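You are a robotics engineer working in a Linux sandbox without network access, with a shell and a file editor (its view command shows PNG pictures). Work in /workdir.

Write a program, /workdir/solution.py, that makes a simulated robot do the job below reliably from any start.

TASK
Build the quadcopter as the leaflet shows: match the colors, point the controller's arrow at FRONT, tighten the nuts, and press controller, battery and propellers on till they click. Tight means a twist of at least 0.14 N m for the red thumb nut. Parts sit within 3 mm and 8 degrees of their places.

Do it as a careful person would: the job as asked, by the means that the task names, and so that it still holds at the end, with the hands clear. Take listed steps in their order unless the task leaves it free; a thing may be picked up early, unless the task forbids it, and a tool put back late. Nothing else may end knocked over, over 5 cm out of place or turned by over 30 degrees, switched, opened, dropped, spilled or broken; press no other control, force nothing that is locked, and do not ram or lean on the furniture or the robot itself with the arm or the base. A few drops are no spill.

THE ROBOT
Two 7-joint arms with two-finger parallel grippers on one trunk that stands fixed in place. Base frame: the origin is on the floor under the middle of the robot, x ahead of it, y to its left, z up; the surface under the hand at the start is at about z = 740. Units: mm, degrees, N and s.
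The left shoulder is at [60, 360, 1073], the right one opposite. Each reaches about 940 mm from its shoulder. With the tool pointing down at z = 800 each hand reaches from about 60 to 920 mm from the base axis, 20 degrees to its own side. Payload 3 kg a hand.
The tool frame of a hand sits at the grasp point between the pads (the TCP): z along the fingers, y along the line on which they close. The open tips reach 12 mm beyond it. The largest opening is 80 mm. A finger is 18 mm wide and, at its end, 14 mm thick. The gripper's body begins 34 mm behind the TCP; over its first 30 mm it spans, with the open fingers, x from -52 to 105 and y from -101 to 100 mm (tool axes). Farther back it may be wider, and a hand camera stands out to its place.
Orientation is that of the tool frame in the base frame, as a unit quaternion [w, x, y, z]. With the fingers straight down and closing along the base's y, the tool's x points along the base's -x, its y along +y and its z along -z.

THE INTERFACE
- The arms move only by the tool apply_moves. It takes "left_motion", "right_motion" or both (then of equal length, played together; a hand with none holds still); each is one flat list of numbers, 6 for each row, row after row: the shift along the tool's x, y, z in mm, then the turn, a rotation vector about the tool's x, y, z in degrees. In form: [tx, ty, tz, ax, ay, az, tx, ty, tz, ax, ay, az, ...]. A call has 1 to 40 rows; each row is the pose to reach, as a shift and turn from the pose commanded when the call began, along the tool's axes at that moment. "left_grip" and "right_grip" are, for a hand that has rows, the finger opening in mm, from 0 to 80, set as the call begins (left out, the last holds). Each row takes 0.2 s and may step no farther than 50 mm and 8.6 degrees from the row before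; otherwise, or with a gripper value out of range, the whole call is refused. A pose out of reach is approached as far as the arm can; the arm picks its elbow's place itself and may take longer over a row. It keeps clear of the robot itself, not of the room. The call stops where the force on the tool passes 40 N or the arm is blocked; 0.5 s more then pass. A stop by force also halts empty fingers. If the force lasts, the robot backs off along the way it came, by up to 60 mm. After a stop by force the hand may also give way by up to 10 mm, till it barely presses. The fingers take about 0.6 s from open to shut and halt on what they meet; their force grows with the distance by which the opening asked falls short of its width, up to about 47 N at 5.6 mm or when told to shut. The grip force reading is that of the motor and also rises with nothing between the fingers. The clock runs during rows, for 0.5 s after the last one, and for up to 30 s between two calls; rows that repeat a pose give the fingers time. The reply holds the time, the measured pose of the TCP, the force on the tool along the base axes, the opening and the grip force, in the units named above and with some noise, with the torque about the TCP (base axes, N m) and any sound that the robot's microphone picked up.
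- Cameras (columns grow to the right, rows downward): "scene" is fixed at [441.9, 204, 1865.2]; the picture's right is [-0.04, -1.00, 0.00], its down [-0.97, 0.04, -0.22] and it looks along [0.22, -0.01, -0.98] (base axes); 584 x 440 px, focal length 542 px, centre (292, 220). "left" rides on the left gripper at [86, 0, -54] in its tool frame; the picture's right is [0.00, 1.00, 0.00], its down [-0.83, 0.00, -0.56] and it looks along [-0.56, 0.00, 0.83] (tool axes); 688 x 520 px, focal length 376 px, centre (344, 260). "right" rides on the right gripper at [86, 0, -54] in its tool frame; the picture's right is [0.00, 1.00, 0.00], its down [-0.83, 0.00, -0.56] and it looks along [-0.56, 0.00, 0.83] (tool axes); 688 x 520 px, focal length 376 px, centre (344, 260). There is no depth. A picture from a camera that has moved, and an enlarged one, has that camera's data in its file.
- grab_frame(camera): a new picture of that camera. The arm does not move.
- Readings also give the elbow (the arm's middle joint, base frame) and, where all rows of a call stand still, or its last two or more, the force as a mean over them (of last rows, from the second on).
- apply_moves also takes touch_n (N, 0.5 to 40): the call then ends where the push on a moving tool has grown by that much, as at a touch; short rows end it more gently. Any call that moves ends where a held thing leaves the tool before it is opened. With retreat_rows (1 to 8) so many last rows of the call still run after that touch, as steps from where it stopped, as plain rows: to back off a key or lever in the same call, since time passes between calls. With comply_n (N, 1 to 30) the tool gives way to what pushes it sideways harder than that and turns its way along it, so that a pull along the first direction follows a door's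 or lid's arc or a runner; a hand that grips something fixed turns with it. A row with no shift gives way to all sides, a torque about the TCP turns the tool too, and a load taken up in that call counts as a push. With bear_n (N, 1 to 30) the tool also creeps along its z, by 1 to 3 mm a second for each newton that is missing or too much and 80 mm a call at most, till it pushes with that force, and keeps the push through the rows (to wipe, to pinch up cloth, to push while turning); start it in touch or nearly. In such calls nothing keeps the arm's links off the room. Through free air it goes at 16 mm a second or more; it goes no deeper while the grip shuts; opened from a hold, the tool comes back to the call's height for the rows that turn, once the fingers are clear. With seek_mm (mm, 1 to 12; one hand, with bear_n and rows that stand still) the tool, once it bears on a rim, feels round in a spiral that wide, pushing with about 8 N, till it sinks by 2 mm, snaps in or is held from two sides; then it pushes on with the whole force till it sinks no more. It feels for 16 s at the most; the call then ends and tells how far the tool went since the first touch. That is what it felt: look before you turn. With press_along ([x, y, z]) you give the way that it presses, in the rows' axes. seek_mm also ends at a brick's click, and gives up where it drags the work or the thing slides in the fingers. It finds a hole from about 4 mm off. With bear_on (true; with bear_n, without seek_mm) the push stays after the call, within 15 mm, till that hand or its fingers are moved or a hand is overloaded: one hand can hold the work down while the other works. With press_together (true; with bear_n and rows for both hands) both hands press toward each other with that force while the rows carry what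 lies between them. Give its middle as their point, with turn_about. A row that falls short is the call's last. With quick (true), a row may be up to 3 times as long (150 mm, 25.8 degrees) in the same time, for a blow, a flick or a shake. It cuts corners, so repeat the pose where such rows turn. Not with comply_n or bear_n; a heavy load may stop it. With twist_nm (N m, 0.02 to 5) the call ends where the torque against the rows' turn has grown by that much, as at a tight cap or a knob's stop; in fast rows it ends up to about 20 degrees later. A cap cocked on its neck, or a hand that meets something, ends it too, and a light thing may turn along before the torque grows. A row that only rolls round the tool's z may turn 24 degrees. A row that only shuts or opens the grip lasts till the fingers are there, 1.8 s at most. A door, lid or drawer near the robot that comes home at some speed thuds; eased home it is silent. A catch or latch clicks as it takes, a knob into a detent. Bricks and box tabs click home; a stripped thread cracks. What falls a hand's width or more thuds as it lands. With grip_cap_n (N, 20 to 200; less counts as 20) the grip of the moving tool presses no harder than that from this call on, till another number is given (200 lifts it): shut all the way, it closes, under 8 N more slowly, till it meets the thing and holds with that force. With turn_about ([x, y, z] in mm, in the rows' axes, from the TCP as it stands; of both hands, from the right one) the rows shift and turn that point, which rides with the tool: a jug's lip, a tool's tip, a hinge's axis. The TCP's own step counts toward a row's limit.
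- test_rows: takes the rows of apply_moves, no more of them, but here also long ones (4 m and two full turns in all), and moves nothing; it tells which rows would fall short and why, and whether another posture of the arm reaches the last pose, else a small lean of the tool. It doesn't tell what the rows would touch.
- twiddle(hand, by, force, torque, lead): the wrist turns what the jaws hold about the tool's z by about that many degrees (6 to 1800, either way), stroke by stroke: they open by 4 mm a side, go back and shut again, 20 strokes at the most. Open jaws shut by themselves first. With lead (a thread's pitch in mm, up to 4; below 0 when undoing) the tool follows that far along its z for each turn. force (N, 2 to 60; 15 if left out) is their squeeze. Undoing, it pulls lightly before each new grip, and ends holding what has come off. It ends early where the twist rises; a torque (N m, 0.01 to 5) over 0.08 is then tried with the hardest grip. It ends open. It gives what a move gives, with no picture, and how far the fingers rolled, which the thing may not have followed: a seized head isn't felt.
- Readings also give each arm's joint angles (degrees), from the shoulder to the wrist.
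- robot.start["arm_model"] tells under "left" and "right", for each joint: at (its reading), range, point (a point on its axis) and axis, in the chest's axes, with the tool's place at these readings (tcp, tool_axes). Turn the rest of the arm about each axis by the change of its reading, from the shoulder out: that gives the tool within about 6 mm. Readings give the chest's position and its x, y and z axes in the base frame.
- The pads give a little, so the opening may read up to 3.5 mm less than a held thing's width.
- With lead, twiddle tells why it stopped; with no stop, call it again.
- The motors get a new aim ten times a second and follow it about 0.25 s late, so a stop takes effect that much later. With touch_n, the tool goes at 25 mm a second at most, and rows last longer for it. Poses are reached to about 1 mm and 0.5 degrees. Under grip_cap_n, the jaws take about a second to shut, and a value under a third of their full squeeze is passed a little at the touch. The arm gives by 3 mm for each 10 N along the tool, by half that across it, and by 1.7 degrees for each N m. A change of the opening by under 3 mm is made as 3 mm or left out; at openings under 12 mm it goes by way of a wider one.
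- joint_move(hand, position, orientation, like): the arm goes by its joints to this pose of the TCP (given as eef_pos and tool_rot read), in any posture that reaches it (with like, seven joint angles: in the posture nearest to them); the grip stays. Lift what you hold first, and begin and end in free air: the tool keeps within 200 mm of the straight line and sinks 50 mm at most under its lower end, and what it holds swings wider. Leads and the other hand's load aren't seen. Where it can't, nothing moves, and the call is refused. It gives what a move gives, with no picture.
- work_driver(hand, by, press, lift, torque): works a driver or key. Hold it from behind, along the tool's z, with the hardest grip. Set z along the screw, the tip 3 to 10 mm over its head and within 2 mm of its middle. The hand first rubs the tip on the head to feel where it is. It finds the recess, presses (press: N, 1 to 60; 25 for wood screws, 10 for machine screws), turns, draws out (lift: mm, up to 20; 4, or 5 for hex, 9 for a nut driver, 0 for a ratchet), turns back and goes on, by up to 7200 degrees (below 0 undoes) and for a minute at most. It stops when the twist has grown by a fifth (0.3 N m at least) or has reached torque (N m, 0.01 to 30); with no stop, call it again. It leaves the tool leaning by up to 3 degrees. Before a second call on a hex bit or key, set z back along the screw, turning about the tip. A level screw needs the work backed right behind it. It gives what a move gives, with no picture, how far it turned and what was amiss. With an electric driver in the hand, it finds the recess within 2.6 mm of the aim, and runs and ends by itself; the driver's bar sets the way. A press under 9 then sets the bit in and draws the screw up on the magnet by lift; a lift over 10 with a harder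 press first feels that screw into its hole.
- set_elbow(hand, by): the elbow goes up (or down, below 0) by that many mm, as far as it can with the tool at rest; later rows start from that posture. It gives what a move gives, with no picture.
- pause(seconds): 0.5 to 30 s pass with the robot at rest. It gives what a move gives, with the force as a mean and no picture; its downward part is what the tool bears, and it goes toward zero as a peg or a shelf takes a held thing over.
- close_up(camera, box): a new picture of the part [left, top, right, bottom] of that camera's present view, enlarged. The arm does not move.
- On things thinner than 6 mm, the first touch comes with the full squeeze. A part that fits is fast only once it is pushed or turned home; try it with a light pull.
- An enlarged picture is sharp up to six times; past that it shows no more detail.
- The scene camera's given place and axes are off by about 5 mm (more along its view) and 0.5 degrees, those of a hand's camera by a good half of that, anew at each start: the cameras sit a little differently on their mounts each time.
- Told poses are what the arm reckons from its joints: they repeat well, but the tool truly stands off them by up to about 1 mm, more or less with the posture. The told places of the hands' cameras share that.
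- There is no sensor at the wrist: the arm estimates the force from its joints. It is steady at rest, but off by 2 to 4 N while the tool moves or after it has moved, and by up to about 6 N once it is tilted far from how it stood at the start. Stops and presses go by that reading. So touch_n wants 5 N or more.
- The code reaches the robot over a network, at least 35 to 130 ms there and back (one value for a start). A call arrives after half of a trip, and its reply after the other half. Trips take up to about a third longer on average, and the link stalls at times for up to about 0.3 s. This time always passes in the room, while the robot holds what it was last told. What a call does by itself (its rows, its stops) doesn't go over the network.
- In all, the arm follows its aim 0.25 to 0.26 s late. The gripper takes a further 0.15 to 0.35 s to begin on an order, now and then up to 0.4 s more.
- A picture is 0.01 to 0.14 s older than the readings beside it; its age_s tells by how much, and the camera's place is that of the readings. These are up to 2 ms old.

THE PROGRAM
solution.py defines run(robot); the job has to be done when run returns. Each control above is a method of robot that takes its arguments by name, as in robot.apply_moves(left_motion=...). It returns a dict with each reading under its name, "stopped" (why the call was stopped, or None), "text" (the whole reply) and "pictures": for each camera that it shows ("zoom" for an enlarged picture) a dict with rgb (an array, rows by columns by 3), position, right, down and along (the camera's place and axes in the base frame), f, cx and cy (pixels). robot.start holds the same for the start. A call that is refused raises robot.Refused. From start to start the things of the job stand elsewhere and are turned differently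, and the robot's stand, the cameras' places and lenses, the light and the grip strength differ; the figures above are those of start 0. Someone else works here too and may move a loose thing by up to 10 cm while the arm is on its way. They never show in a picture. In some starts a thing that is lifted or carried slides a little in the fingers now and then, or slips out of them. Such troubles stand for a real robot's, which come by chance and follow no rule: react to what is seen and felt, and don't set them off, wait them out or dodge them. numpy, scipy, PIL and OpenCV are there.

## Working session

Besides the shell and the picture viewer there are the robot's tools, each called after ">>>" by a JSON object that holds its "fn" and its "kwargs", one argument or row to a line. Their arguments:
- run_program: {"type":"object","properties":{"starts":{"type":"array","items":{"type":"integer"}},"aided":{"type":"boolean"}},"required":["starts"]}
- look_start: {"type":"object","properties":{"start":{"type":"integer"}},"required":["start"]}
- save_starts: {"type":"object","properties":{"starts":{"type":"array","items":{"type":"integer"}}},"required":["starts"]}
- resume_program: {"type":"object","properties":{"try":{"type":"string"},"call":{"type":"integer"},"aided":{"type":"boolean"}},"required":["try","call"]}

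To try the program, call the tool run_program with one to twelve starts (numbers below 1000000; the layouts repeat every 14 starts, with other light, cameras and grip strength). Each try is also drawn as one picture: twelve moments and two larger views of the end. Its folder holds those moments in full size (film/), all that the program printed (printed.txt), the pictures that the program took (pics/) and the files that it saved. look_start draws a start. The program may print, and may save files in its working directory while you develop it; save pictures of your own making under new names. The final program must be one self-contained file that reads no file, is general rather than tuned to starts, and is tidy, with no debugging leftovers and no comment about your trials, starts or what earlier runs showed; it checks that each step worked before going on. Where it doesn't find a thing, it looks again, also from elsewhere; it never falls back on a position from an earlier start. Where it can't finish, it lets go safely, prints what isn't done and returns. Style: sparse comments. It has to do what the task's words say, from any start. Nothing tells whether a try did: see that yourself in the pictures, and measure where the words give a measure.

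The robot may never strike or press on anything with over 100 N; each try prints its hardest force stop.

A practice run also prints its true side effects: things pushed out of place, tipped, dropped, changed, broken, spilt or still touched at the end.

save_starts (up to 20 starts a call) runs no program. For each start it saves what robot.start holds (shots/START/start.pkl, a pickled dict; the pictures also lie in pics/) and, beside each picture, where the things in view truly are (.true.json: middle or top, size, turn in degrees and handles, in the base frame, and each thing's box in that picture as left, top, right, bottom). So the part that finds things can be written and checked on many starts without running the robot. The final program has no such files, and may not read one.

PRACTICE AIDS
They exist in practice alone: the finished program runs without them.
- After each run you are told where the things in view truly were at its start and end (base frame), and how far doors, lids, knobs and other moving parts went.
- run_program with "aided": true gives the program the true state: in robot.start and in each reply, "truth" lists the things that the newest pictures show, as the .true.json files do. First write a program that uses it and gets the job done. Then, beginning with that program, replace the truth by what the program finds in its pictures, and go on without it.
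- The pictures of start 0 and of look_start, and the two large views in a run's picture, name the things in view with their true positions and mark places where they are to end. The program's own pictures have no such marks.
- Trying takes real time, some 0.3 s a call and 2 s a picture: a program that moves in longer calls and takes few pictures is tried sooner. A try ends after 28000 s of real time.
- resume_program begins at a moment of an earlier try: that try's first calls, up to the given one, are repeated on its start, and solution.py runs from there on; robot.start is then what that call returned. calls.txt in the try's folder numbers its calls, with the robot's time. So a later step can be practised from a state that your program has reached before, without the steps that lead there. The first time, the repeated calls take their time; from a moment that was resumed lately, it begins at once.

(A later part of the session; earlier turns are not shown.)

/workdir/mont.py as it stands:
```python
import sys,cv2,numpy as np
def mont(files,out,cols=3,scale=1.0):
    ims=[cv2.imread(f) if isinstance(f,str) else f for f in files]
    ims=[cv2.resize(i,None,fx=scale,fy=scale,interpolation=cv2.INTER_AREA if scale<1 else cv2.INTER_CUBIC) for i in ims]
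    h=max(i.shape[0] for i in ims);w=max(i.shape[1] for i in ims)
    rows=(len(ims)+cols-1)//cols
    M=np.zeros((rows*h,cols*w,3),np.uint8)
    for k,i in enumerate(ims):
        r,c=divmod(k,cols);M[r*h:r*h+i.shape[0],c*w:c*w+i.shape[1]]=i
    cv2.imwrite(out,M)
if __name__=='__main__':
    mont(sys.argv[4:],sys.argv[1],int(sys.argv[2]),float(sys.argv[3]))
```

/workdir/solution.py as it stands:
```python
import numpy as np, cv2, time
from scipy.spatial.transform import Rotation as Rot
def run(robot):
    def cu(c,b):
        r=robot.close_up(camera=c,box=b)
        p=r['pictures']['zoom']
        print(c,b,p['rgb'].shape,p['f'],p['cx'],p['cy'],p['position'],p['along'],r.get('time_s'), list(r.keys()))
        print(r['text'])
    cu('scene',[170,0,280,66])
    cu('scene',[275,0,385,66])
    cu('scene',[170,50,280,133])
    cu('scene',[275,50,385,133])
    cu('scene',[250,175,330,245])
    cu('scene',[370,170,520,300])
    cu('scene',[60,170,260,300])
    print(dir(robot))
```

>>> {"fn": "run_program", "kwargs": {
  "starts": [8]
}}

```text
start 8: the program ran to its end; ended at 1 s after 7 calls; force stops 0; side effects: none; picture: runs/003_start8/film.png
truly, at the start (base frame, mm): quadcopter belly plate middle [818.0, 161.0, 773.0], turned -92.0 degrees; orange motor arm middle [723.0, 588.0, 760.0], turned 166.0 degrees; deck spacer middle [695.0, 537.0, 758.0], turned -90.0 degrees; blue motor arm middle [877.0, 563.0, 763.0], turned 101.0 degrees; deck spacer middle [721.0, 493.0, 758.0], turned 114.0 degrees; orange motor arm middle [847.0, 259.0, 760.0], turned 146.0 degrees; deck spacer middle [684.0, 419.0, 758.0], turned 110.0 degrees; blue motor arm middle [805.0, 450.0, 777.0], turned 5.0 degrees; deck spacer middle [663.0, 478.0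, 758.0], turned 118.0 degrees; battery deck middle [698.0, -99.0, 754.0], turned -85.0 degrees; orange propeller middle [832.0, -139.0, 757.0], turned 5.0 degrees; red thumb nut middle [754.0, -245.0, 758.0], turned 46.0 degrees; blue propeller middle [827.0, -81.0, 757.0], turned 5.0 degrees; red thumb nut middle [740.0, -286.0, 758.0], turned -85.0 degrees; orange propeller middle [837.0, -196.0, 757.0], turned 5.0 degrees; red thumb nut middle [682.0, -241.0, 758.0], turned -85.0 degrees
truly, at the end (base frame, mm): quadcopter belly plate middle [818.0, 161.0, 773.0], turned -92.0 degrees; orange motor arm middle [723.0, 588.0, 760.0], turned 166.0 degrees; deck spacer middle [695.0, 537.0, 758.0], turned -90.0 degrees; blue motor arm middle [877.0, 563.0, 763.0], turned 101.0 degrees; deck spacer middle [721.0, 493.0, 758.0], turned 114.0 degrees; orange motor arm middle [847.0, 259.0, 760.0], turned 146.0 degrees; deck spacer middle [684.0, 419.0, 758.0], turned 110.0 degrees; blue motor arm middle [805.0, 450.0, 777.0], turned 5.0 degrees; deck spacer middle [663.0, 478.0, 758.0], turned 118.0 degrees; battery deck middle [698.0, -99.0, 754.0], turned -85.0 degrees; orange propeller middle [832.0, -139.0, 757.0], turned 5.0 degrees; red thumb nut middle [754.0, -245.0, 758.0], turned 46.0 degrees; blue propeller middle [827.0, -81.0, 757.0], turned 5.0 degrees; red thumb nut middle [740.0, -286.0, 758.0], turned -85.0 degrees; orange propeller middle [837.0, -196.0, 757.0], turned 5.0 degrees; red thumb nut middle [682.0, -241.0, 758.0], turned -85.0 degrees
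scene [170, 0, 280, 66] (440, 584, 3) 3209.1 647.7 1168.0 [ 333.2  152.9 1988.2] [ 0.3624  0.0023 -0.932 ] None ['stopped', 'text', '5.31 times; it has an f, cx and cy of its own', 'pictures']
5.31 times; it has an f, cx and cy of its own
scene [275, 0, 385, 66] (440, 584, 3) 3209.1 90.3 1168.0 [ 333.2  152.9 1988.2] [ 0.3624  0.0023 -0.932 ] None ['stopped', 'text', '5.31 times; it has an f, cx and cy of its own', 'pictures']
5.31 times; it has an f, cx and cy of its own
scene [170, 50, 280, 133] (440, 584, 3) 3204.3 647.2 901.2 [ 333.2  152.9 1988.2] [ 0.3624  0.0023 -0.932 ] None ['stopped', 'text', '5.30 times; it has an f, cx and cy of its own', 'pictures']
5.30 times; it has an f, cx and cy of its own
scene [275, 50, 385, 133] (440, 584, 3) 3204.3 90.6 901.2 [ 333.2  152.9 1988.2] [ 0.3624  0.0023 -0.932 ] None ['stopped', 'text', '5.30 times; it has an f, cx and cy of its own', 'pictures']
5.30 times; it has an f, cx and cy of its own
scene [250, 175, 330, 245] (440, 584, 3) 3799.4 304.6 282.9 [ 333.2  152.9 1988.2] [ 0.3624  0.0023 -0.932 ] None ['stopped', 'text', '6.29 times; it has an f, cx and cy of its own', 'pictures']
6.29 times; it has an f, cx and cy of its own
scene [370, 170, 520, 300] (440, 584, 3) 2045.8 -225.8 169.2 [ 333.2  152.9 1988.2] [ 0.3624  0.0023 -0.932 ] None ['stopped', 'text', '3.38 times; it has an f, cx and cy of its own', 'pictures']
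3.38 times; it has an f, cx and cy of its own
scene [60, 170, 260, 300] (440, 584, 3) 1765.0 677.4 176.2 [ 333.2  152.9 1988.2] [ 0.3624  0.0023 -0.932 ] None ['stopped', 'text', '2.92 times; it has an f, cx and cy of its own', 'pictures']
2.92 times; it has an f, cx and cy of its own
['Refused', '__class__', '__delattr__', '__dict__', '__dir__', '__doc__', '__eq__', '__firstlineno__', '__format__', '__ge__', '__getattr__', '__getattribute__', '__getstate__', '__gt__', '__hash__', '__init__', '__init_subclass__', '__le__', '__lt__', '__module__', '__ne__', '__new__', '__reduce__', '__reduce_ex__', '__repr__', '__setattr__', '__sizeof__', '__static_attributes__', '__str__', '__subclasshook__', '__weakref__', '_answer', '_n', 'start']
```

```bash
cd /workdir; ls -R runs/003_start8; cat runs/003_start8/calls.txt; python3 mont.py v/a.png 2 1.3 runs/003_start8/pics/00[1-4]_zoom*.png;python3 mont.py v/b.png 2 1.3 runs/003_start8/pics/00[5-7]_zoom*.png
```

```text
runs/003_start8:
calls.txt
film
film.png
pics
printed.txt
solution.py

runs/003_start8/film:
00_0s.png
01_0s.png
02_0s.png
03_0s.png
04_0s.png
05_0s.png
06_1s.png
07_1s.png
08_1s.png
09_1s.png
10_1s.png
11_1s.png

runs/003_start8/pics:
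000_left.json
000_left.png
000_right.json
000_right.png
000_scene.json
000_scene.png
001_zoom.json
001_zoom.png
002_zoom.json
002_zoom.png
003_zoom.json
003_zoom.png
004_zoom.json
004_zoom.png
005_zoom.json
005_zoom.png
006_zoom.json
006_zoom.png
007_zoom.json
007_zoom.png
1 0.1 s close_up
2 0.2 s close_up
3 0.4 s close_up
4 0.5 s close_up
5 0.7 s close_up
6 0.8 s close_up
7 1.0 s close_up
```

View /workdir/runs/003_start8/film.png

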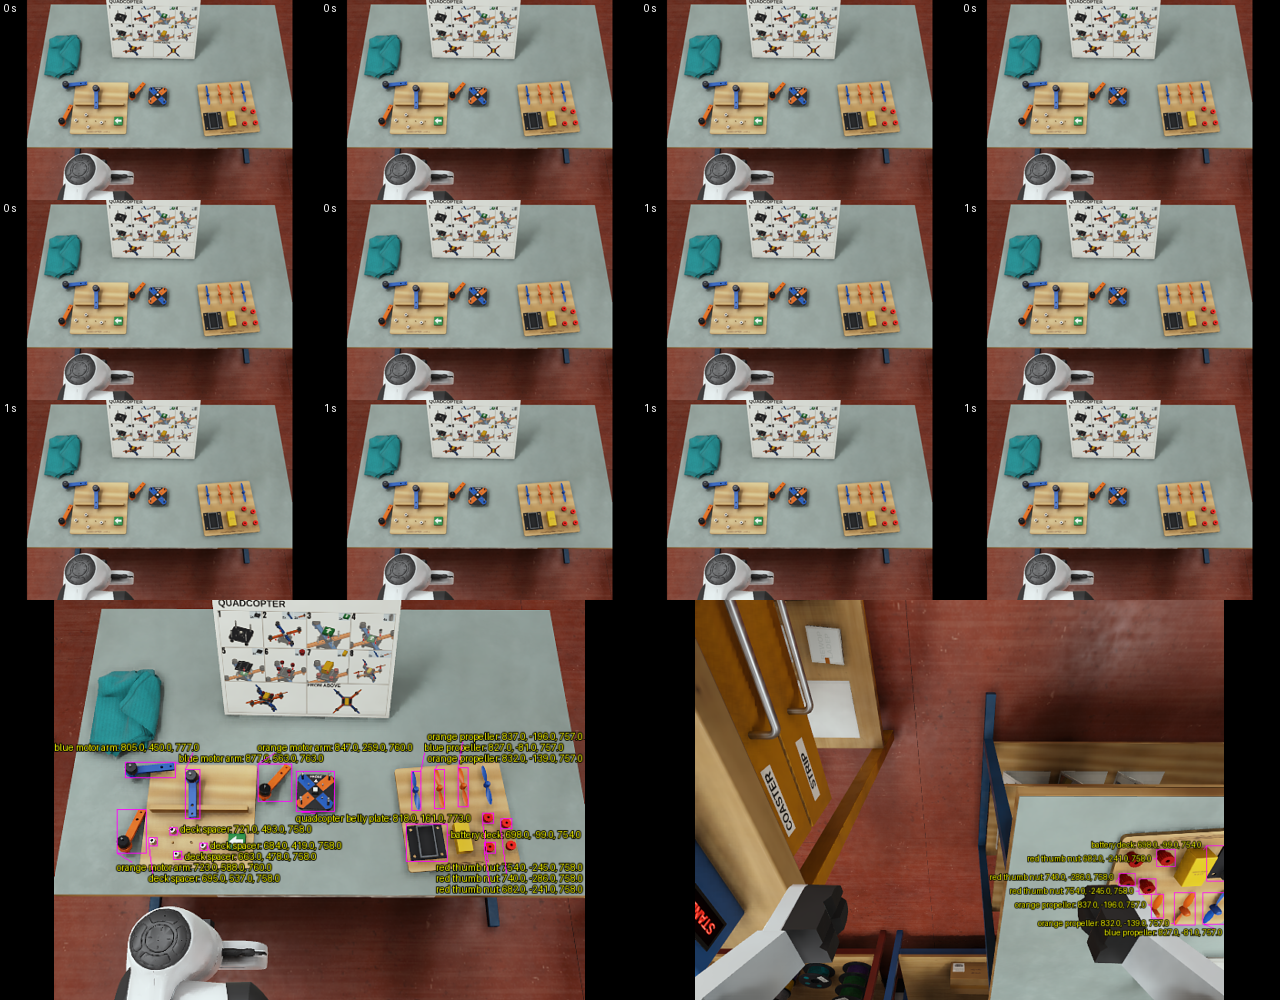

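View /workdir/v/a.png

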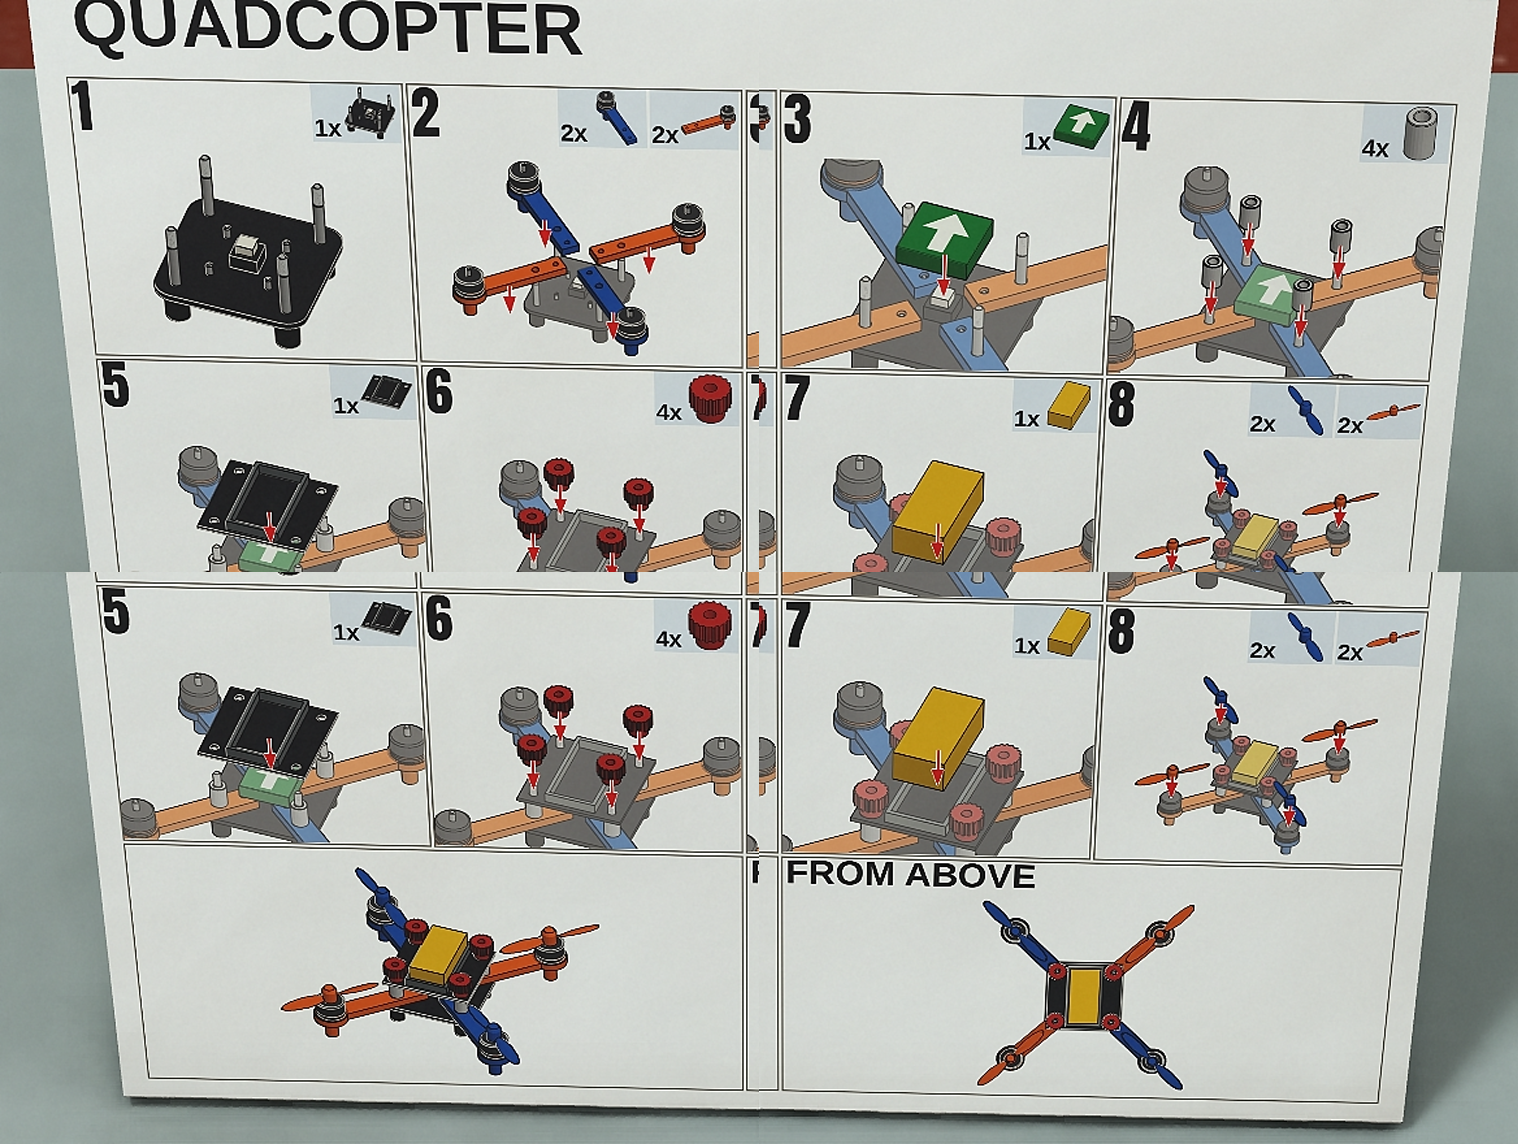

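View /workdir/v/b.png

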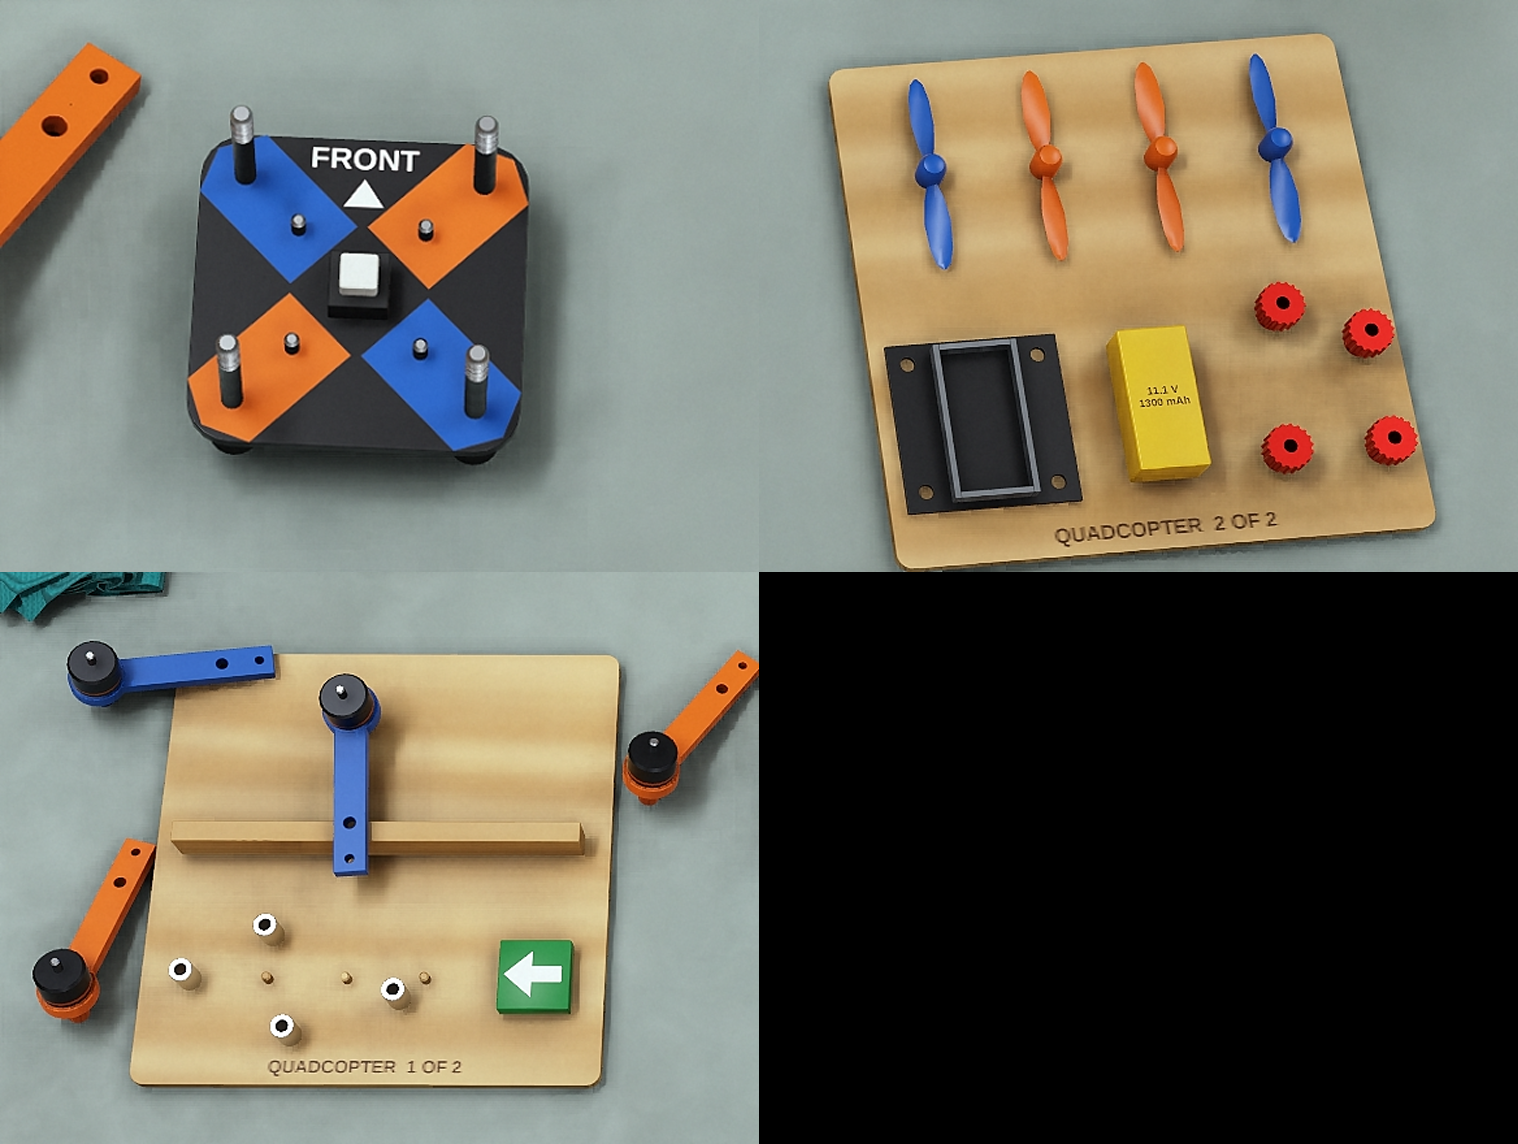

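```bash
cd /workdir; cat > base0.py <<'E'
import numpy as np, cv2, time, pickle
from scipy.spatial.transform import Rotation as Rot
def RZ(a): return Rot.from_euler('z',a,degrees=True).as_matrix()
def RY(a): return Rot.from_euler('y',a,degrees=True).as_matrix()
def RX(a): return Rot.from_euler('x',a,degrees=True).as_matrix()
DOWN=np.diag([-1.,1,-1])
def qm(q): return Rot.from_quat([q[1],q[2],q[3],q[0]]).as_matrix()
class B:
    def __init__(s,robot):
        s.r=robot; s.last=dict(robot.start); s.log=[]
        s.cmd={h:s.pose(h) for h in('left','right')}
    def pose(s,h): return np.array(s.last[h+'_eef_pos']),qm(s.last[h+'_tool_rot'])
    def go(s,h,p,R,grip=None,step=45,hold=0,**kw):
        p0,R0=s.cmd[h]; p=np.array(p,float)
        d=R0.T@(p-p0); rv=np.degrees(Rot.from_matrix(R0.T@R).as_rotvec())
        n=max(1,int(np.ceil(max(np.linalg.norm(d)/step,np.linalg.norm(rv)/8))))
        rows=[np.r_[d,rv]*min(1,(i+1)/n) for i in range(n+hold)]
        a={h+'_motion':[float(x) for x in np.ravel(rows)]}
        if grip is not None: a[h+'_grip']=grip
        t=time.time(); r=s.r.apply_moves(**a,**kw); s.last.update(r)
        s.cmd[h]=(p,R) if not r['stopped'] else s.pose(h)
        e=s.pose(h)
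        print('go',h,p.round(1),'err',(e[0]-p).round(1),np.degrees(Rot.from_matrix(e[1]@R.T).as_rotvec()).round(2),r['stopped'],list(r.get('pictures',{})),'%.1f'%(time.time()-t),r['time_s'])
        return r
    def keep(s,tag,h,pic):
        s.log.append(dict(tag=tag,hand=h,pic=pic,pose=s.pose(h) if h!='scene' else None,width=s.last.get(h+'_width'),poses={k:s.pose(k) for k in('left','right')}))
    def zoom(s,tag,h,pic,P,z):
        d=np.array(P)-pic['position']; w=d@pic['along']
        u=pic['cx']+pic['f']*(d@pic['right'])/w; v=pic['cy']+pic['f']*(d@pic['down'])/w
        H,W=pic['rgb'].shape[:2]; a,b=W/z/2,H/z/2
        u=np.clip(u,a,W-a); v=np.clip(v,b,H-b)
        r=s.r.close_up(camera=h,box=[int(u-a),int(v-b),int(u+a),int(v+b)])
        s.keep(tag,h,r['pictures']['zoom'])
    def view(s,tag,h,P,yaw,elev,dist,z=2.0):
        "camera looks at P, elev degrees off the vertical"
        R=RZ(yaw)@RY(34-elev)@DOWN
        al=R@np.array([-0.56,0,0.829])
        p=np.array(P)-al*dist-R@np.array([86,0,-54.])
        r=s.go(h,p,R,hold=2)
        pic=r['pictures'][h] if h in r.get('pictures',{}) else s.r.grab_frame(camera=h)['pictures'][h]
        s.keep(tag,h,pic)
        if z>1: s.zoom(tag,h,pic,P,z)
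        return pic
    def save(s): pickle.dump(s.log,open('log.pkl','wb'))
E
cat base0.py > solution.py; cat >> solution.py <<'E'
def run(robot):
    b=B(robot)
    P=[681,82,770]
    r=b.go('right',[500,-300,1050],DOWN); print(r['text']); print(r.keys())
    for yaw,el in [(0,0),(0,34),(-45,34),(-90,34),(-135,34),(45,34),(0,55),(-60,55)]:
        b.view('plate','left',P,yaw,el,260,2.2)
    for yaw,el in [(0,0),(0,34),(-45,34),(-90,34),(-90,55),(45,34)]:
        b.view('arm','left',[768,406,777],yaw,el,260,2.2)
    for yaw,el in [(0,0),(0,40),(-60,40)]:
        b.view('ctrl','left',[640,340,755],yaw,el,240,3.5)
    for yaw,el in [(0,0),(0,40),(-60,40)]:
        b.view('spacer','left',[677,394,758],yaw,el,240,5)
    b.save()
E
```

```text
(no output)
```

>>> {"fn": "run_program", "kwargs": {
  "starts": [0]
}}

```text
start 0: the program ran to its end; ended at 57 s after 61 calls; force stops 0; side effects: none; picture: runs/004_start0/film.png
truly, at the start (base frame, mm): quadcopter belly plate middle [681.0, 82.0, 773.0], turned -47.0 degrees; orange motor arm middle [667.0, 586.0, 763.0], turned 41.0 degrees; deck spacer middle [677.0, 394.0, 758.0], turned 132.0 degrees; blue motor arm middle [768.0, 464.0, 777.0], turned 0.0 degrees; deck spacer middle [818.0, 499.0, 758.0], turned -89.0 degrees; orange motor arm middle [825.0, 306.0, 758.0], turned 83.0 degrees; deck spacer middle [678.0, 449.0, 758.0], turned -27.0 degrees; blue motor arm middle [768.0, 406.0, 777.0], turned 0.0 degrees; deck spacer middle [611.0, 441.0, 758.0], turned 149.0 degrees; battery deck middle [643.0, -93.0, 754.0], turned -109.0 degrees; orange propeller middle [762.0, -155.0, 757.0], turned -2.0 degrees; red thumb nut middle [655.0, -241.0, 758.0], turned -92.0 degrees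; blue propeller middle [764.0, -97.0, 757.0], turned -2.0 degrees; red thumb nut middle [653.0, -291.0, 758.0], turned -92.0 degrees; orange propeller middle [760.0, -213.0, 757.0], turned -2.0 degrees; red thumb nut middle [601.0, -239.0, 758.0], turned -92.0 degrees
truly, at the end (base frame, mm): quadcopter belly plate middle [681.0, 82.0, 773.0], turned -47.0 degrees; orange motor arm middle [667.0, 586.0, 763.0], turned 41.0 degrees; deck spacer middle [677.0, 394.0, 758.0], turned 132.0 degrees; blue motor arm middle [768.0, 464.0, 777.0], turned 0.0 degrees; deck spacer middle [818.0, 499.0, 758.0], turned -89.0 degrees; orange motor arm middle [825.0, 306.0, 758.0], turned 83.0 degrees; deck spacer middle [678.0, 449.0, 758.0], turned -27.0 degrees; blue motor arm middle [768.0, 406.0, 777.0], turned 0.0 degrees; deck spacer middle [611.0, 441.0, 758.0], turned 149.0 degrees; battery deck middle [643.0, -93.0, 754.0], turned -109.0 degrees; orange propeller middle [762.0, -155.0, 757.0], turned -2.0 degrees; red thumb nut middle [655.0, -241.0, 758.0], turned -92.0 degrees; blue propeller middle [764.0, -97.0, 757.0], turned -2.0 degrees; red thumb nut middle [653.0, -291.0, 758.0], turned -92.0 degrees; orange propeller middle [760.0, -213.0, 757.0], turned -2.0 degrees; red thumb nut middle [601.0, -239.0, 758.0], turned -92.0 degrees
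0.0
right_grasp_force: 0.1
right_joint angles: [11.8, -16.5, -4.0, 140.0, -1.2, 56.5, 8.5]
right_elbow: [51.0, -368.0, 1399.0]
right joints allow a turn about the tool's z of: [110.0, -260.0]
chest position: [0.1, 0.2, 1073.0]
chest axes: [[1.0, 0.0, -0.0001], [0.0, 1.0, -0.0002], [0.0001, 0.0002, 1.0]]
dict_keys(['stopped', 'text', 'time_s', 'left_eef_pos', 'left_tool_rot', 'left_force', 'left_wrist_torque', 'left_width', 'left_grasp_force', 'left_joint angles', 'left_elbow', 'right_eef_pos', 'right_tool_rot', 'right_force', 'right_wrist_torque', 'right_width', 'right_grasp_force', 'right_joint angles', 'right_elbow', "right joints allow a turn about the tool's z of", 'chest position', 'chest axes', 'pictures'])
go left [721.9  82.  937.3] err [-22.4  16.9   6.5] [-0.14 -2.9  -0.08] None [] 1.7 3.9
go left [621.4  82.  931.5] err [-22.2  17.    1.9] [-0.11 -3.09  0.  ] None [] 1.5 6.4
go left [638.9 124.1 931.5] err [-21.9  16.5   2.2] [-0.19 -3.15  0.18] None [] 1.3 8.7
go left [681.  141.6 931.5] err [-22.2  16.2   4.8] [ 0.   -2.92 -0.  ] None [] 1.3 11.1
go left [723.1 124.1 931.5] err [-21.4  16.3   6.6] [-0.01 -2.98 -0.08] None [] 1.3 13.5
go left [638.9  39.9 931.5] err [-22.1  16.4   3. ] [ 0.25 -3.    0.07] None [] 3.3 19.2
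go left [567.5  82.  899.5] err [-20.7  16.9  -1.3] [ 0.23 -3.13  0.04] None [] 1.6 21.8
go left [624.2 180.3 899.5] err [-20.   16.9   2.1] [-0.02 -3.14 -0.16] None [] 1.6 24.6
go left [808.9 406.  944.3] err [-45.2 -11.    5.1] [-3.32 -9.23 -6.55] None [] 1.7 27.4
go left [708.4 406.  938.5] err [-42.6   0.5 -11. ] [-3.21 -9.18 -6.89] None [] 1.5 29.9
go left [725.9 448.1 938.5] err [-37.4  -1.9 -10.5] [-3.37 -9.04 -6.88] None [] 1.4 32.2
go left [768.  465.6 938.5] err [-36.4  -7.   -4.8] [-3.25 -8.93 -6.9 ] None [] 1.3 34.6
go left [768.  519.5 906.5] err [-25.4  -9.5  -7. ] [-3.43 -9.17 -6.72] None [] 1.0 36.5
go left [725.9 363.9 938.5] err [-47.8  -2.   -5.9] [-3.21 -9.03 -6.81] None [] 2.6 41.1
go left [680.9 340.  902.2] err [-44.1   1.9 -11.8] [-3.29 -9.12 -6.43] None [] 1.4 43.7
go left [576.7 340.  894.1] err [-41.3  12.8 -28.3] [-3.44 -9.08 -6.73] None [] 1.1 45.9
go left [608.4 394.8 894.1] err [-34.7   8.3 -25.7] [-3.12 -9.02 -6.85] None [] 1.6 48.6
go left [717.9 394.  905.2] err [-38.7  -2.7  -8.7] [-3.31 -9.23 -6.91] None [] 1.7 51.6
go left [613.7 394.  897.1] err [-35.9   8.1 -25.1] [-3.08 -9.08 -7.06] None [] 1.2 53.8
go left [645.4 448.8 897.1] err [-29.7   4.  -22.9] [-3.18 -9.11 -6.69] None [] 1.5 56.6
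```

```bash
cd /workdir; ls runs runs/004*; ls runs/004*/pics | head -30
```

```text
runs:
002_start1
003_start8
004_start0

runs/004_start0:
calls.txt
film
film.png
log.pkl
pics
printed.txt
solution.py
000_left.json
000_left.png
000_right.json
000_right.png
000_scene.json
000_scene.png
003_left.json
003_left.png
004_zoom.json
004_zoom.png
007_left.json
007_left.png
008_zoom.json
008_zoom.png
010_left.json
010_left.png
011_zoom.json
011_zoom.png
013_left.json
013_left.png
014_zoom.json
014_zoom.png
017_left.json
017_left.png
018_zoom.json
018_zoom.png
021_left.json
021_left.png
022_zoom.json
022_zoom.png
```

```bash
cd /workdir; head -30 runs/004_start0/printed.txt; cd runs/004_start0/pics; Z=($(ls *zoom.png)); cd /workdir; P=runs/004_start0/pics; python3 mont.py v/a.png 3 0.9 $P/${Z[0]} $P/${Z[1]} $P/${Z[3]} $P/${Z[6]} $P/${Z[7]} $P/003_left.png; python3 mont.py v/b.png 3 0.9 $P/${Z[8]} $P/${Z[9]} $P/${Z[11]} $P/${Z[12]} $P/${Z[13]} $P/${Z[15]} 
```

```text
go right [ 500. -300. 1050.] err [-0.4 -0.3 -0.7] [0.11 0.   0.11] None [] 1.0 1.4
time_s: 1.4
left_eef_pos: [482.7, 265.8, 1016.6]
left_tool_rot: [-0.001, 0.0, 1.0, 0.0]
left_force: [0.1, 0.1, -0.2]
left_wrist_torque: [0.0, 0.12, 0.07]
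left_width: 80.0
left_grasp_force: 0.1
left_joint angles: [5.7, -15.8, 6.8, 144.4, 2.3, 51.4, 10.7]
left_elbow: [52.1, 351.0, 1398.9]
right_eef_pos: [499.6, -300.3, 1049.3]
right_tool_rot: [0.0, -0.001, 1.0, 0.001]
right_force: [-3.7, 0.0, 1.7]
right_wrist_torque: [0.13, -0.17, 0.02]
right_width: 80.0
right_grasp_force: 0.1
right_joint angles: [11.8, -16.5, -4.0, 140.0, -1.2, 56.5, 8.5]
right_elbow: [51.0, -368.0, 1399.0]
right joints allow a turn about the tool's z of: [110.0, -260.0]
chest position: [0.1, 0.2, 1073.0]
chest axes: [[1.0, 0.0, -0.0001], [0.0, 1.0, -0.0002], [0.0001, 0.0002, 1.0]]
dict_keys(['stopped', 'text', 'time_s', 'left_eef_pos', 'left_tool_rot', 'left_force', 'left_wrist_torque', 'left_width', 'left_grasp_force', 'left_joint angles', 'left_elbow', 'right_eef_pos', 'right_tool_rot', 'right_force', 'right_wrist_torque', 'right_width', 'right_grasp_force', 'right_joint angles', 'right_elbow', "right joints allow a turn about the tool's z of", 'chest position', 'chest axes', 'pictures'])
go left [721.9  82.  937.3] err [-22.4  16.9   6.5] [-0.14 -2.9  -0.08] None [] 1.7 3.9
go left [621.4  82.  931.5] err [-22.2  17.    1.9] [-0.11 -3.09  0.  ] None [] 1.5 6.4
go left [638.9 124.1 931.5] err [-21.9  16.5   2.2] [-0.19 -3.15  0.18] None [] 1.3 8.7
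go left [681.  141.6 931.5] err [-22.2  16.2   4.8] [ 0.   -2.92 -0.  ] None [] 1.3 11.1
go left [723.1 124.1 931.5] err [-21.4  16.3   6.6] [-0.01 -2.98 -0.08] None [] 1.3 13.5
go left [638.9  39.9 931.5] err [-22.1  16.4   3. ] [ 0.25 -3.    0.07] None [] 3.3 19.2
go left [567.5  82.  899.5] err [-20.7  16.9  -1.3] [ 0.23 -3.13  0.04] None [] 1.6 21.8
go left [624.2 180.3 899.5] err [-20.   16.9   2.1] [-0.02 -3.14 -0.16] None [] 1.6 24.6
```

View /workdir/v/a.png

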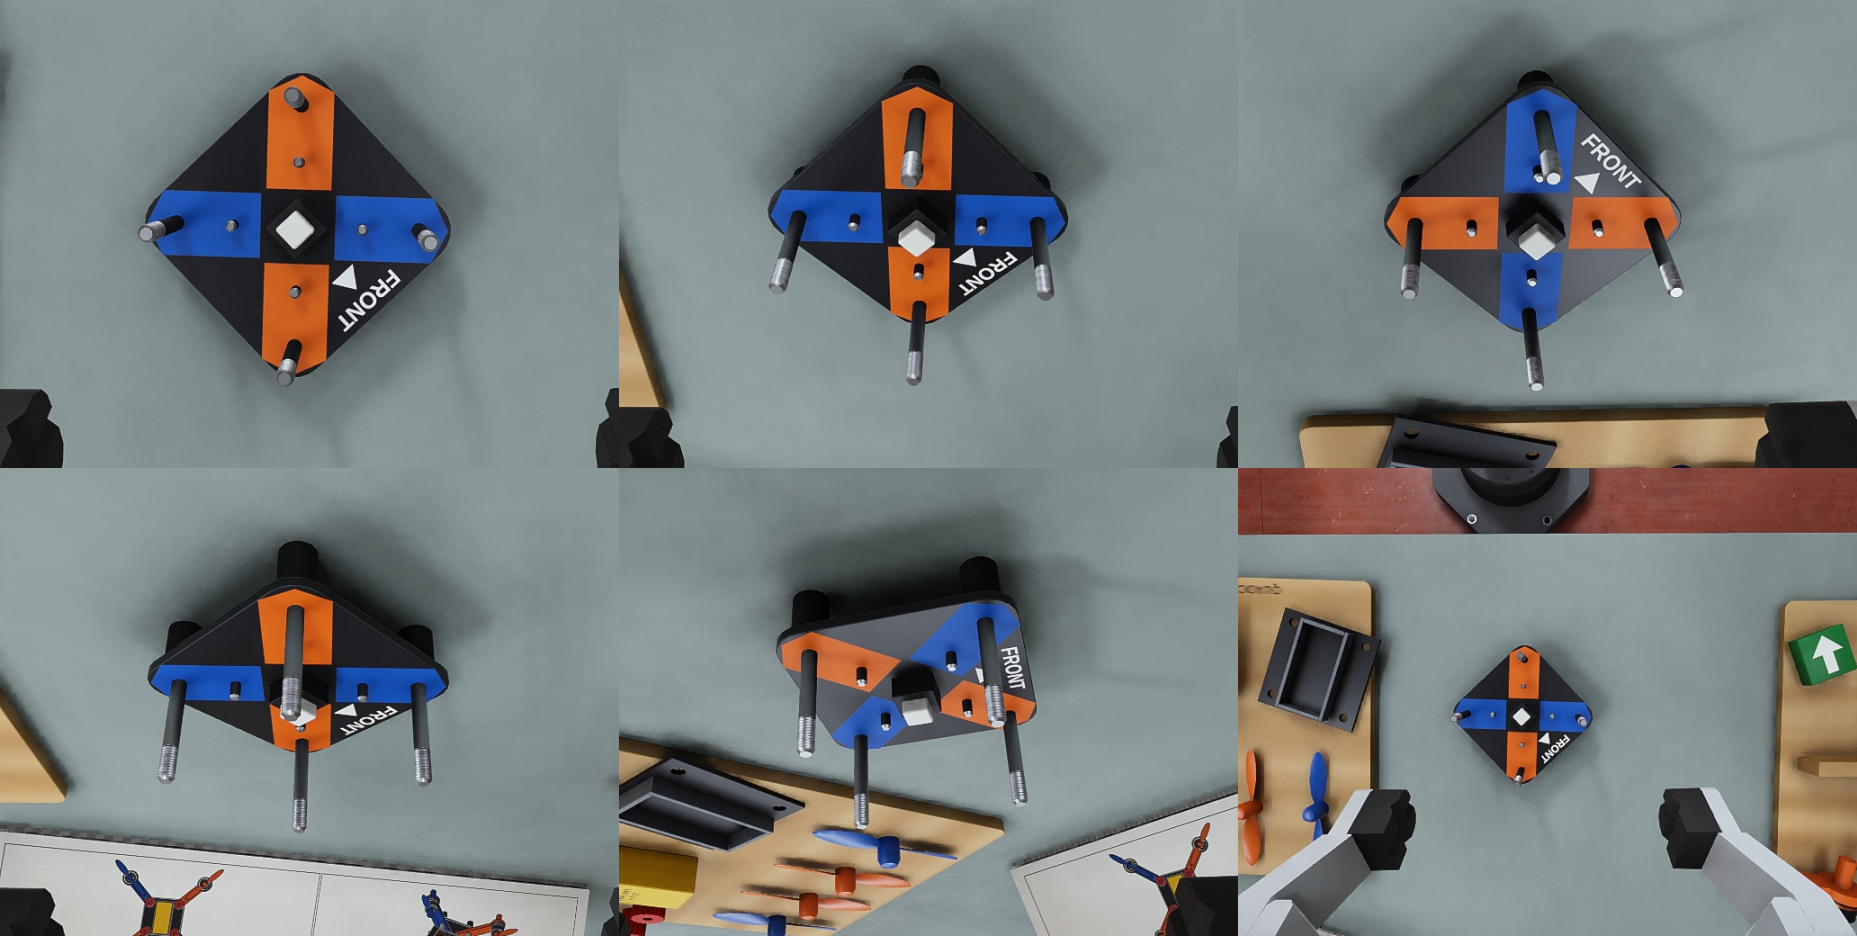

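View /workdir/v/b.png

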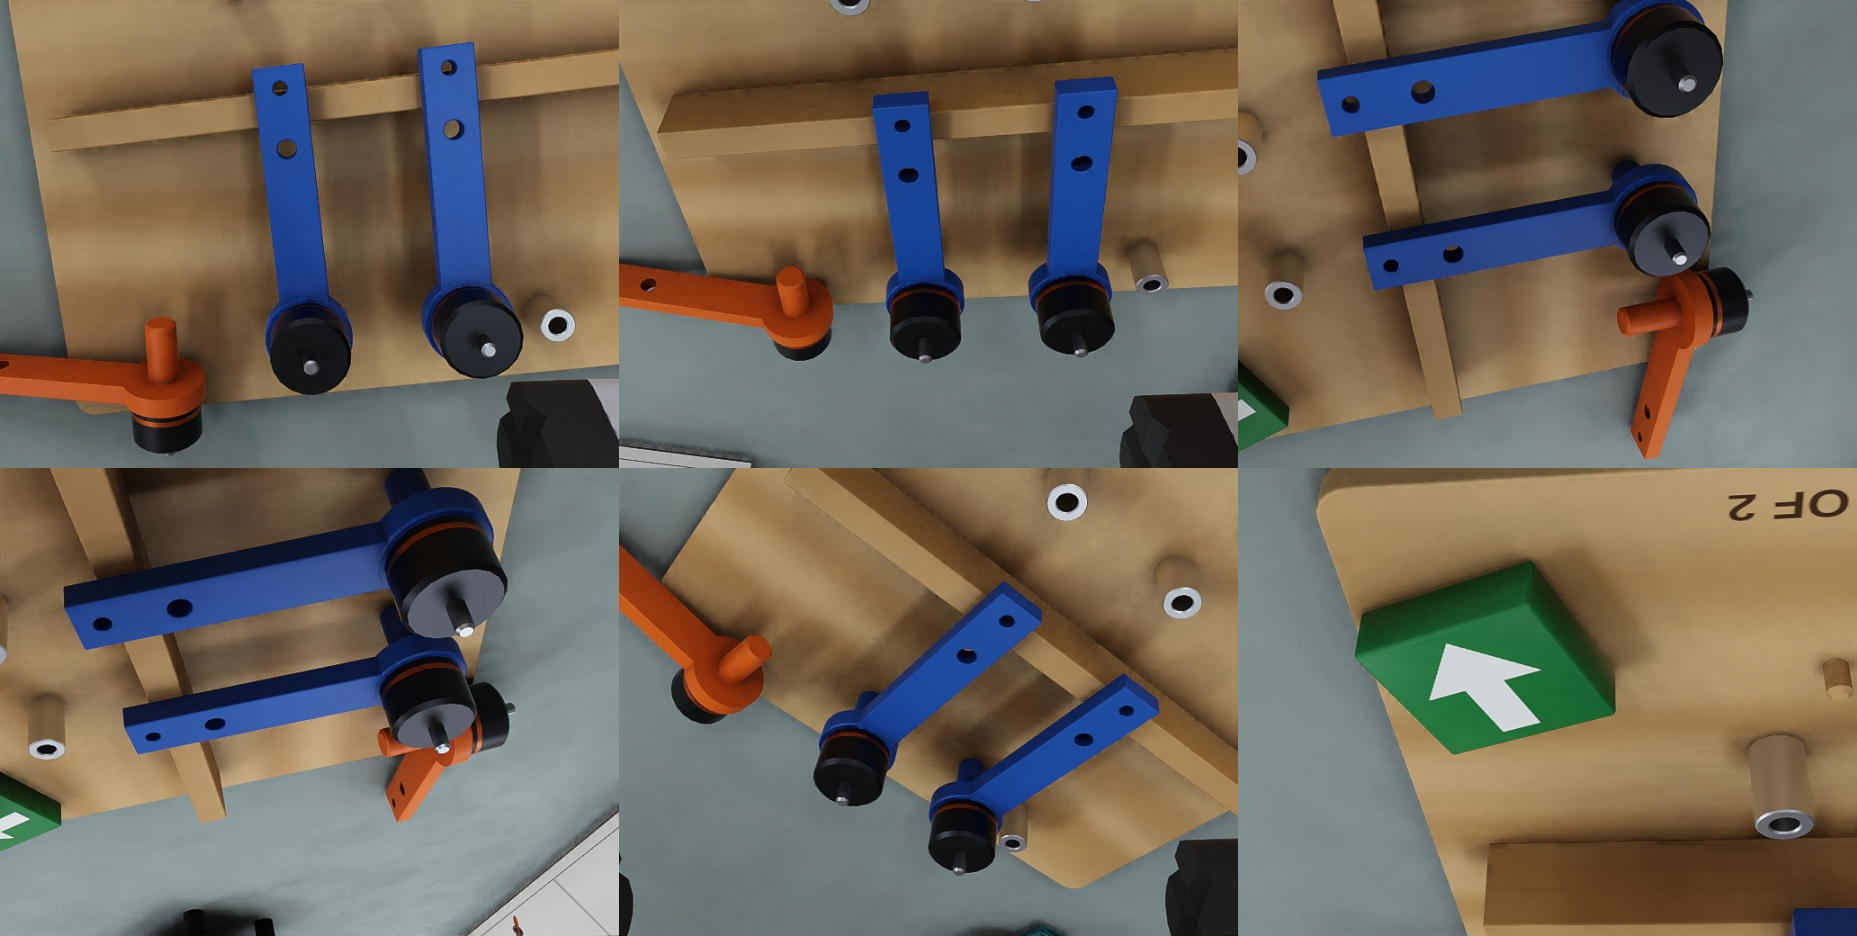

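```bash
cd /workdir; python3 - <<'E'
s=open('base0.py').read()
s=s.replace("s.cmd[h]=(p,R) if not r['stopped'] else s.pose(h)","s.cmd[h]=(p,R) if not r['stopped'] and np.linalg.norm(s.pose(h)[0]-p)<2.5 else s.pose(h)")
s=s.replace("list(r.get('pictures',{})),'%.1f'%(time.time()-t),r['time_s'])","r['time_s'],r[h+'_joint angles'])")
s=s.replace("width=s.last.get(h+'_width'),","width=s.last.get(h+'_width'),last={k:v for k,v in s.last.items() if k!='pictures'},")
open('base0.py','w').write(s)
E
cat base0.py > solution.py; cat >> solution.py <<'E'
def run(robot):
    b=B(robot)
    t=time.time(); r=robot.test_rows(left_motion=[-200,0,0,0,0,0,-450,0,0,0,0,0]); print(r,time.time()-t)
    t=time.time(); r=robot.test_rows(left_motion=[0,0,0,0,0,-90,0,0,0,0,0,-170]); print(r,time.time()-t)
    t=time.time(); r=robot.test_rows(left_motion=[-100,0,0,0,0,0]); print(r,time.time()-t)
    b.go('left',[480,380,1050],DOWN)
    for yaw,el in [(0,10),(0,40),(45,40),(90,40),(0,62),(75,62)]:
        b.view('deck','right',[643,-93,754],yaw,el,240,2.2)
    for yaw,el in [(0,10),(0,40),(60,40),(0,62)]:
        b.view('batt','right',[640,-175,758],yaw,el,240,2.6)
    for yaw,el in [(0,5),(0,40),(60,40),(0,62)]:
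        b.view('nut','right',[601,-239,758],yaw,el,230,5)
    for yaw,el in [(0,10),(0,40),(45,40),(90,40),(0,62),(80,62)]:
        b.view('prop','right',[760,-213,757],yaw,el,240,2.4)
    for yaw,el in [(0,34),(30,20),(60,34),(90,50),(30,62)]:
        b.view('plate','right',[681,82,770],yaw,el,250,2.2)
    b.go('right',[520,-200,1000],RZ(90)@DOWN)
    b.go('left',[520,150,1000],DOWN)
    b.go('right',[520,-130,1020],RZ(90)@RY(-30)@DOWN)
    b.go('right',[520,-130,1020],RZ(90)@RY(-56)@DOWN,hold=2)
    for yaw,g in [(0,80),(-90,80),(-90,30),(-90,0),(-45,30)]:
        b.go('left',[520,150,1000],RZ(yaw)@DOWN,grip=g,hold=5)
        pic=robot.grab_frame(camera='right')['pictures']['right']; b.keep('grip','right',pic)
        b.zoom('grip','right',pic,[520,150,1020],3)
        pic=robot.grab_frame(camera='left')['pictures']['left']; b.keep('own','left',pic)
    b.save()
E
```

```text
(no output)
```

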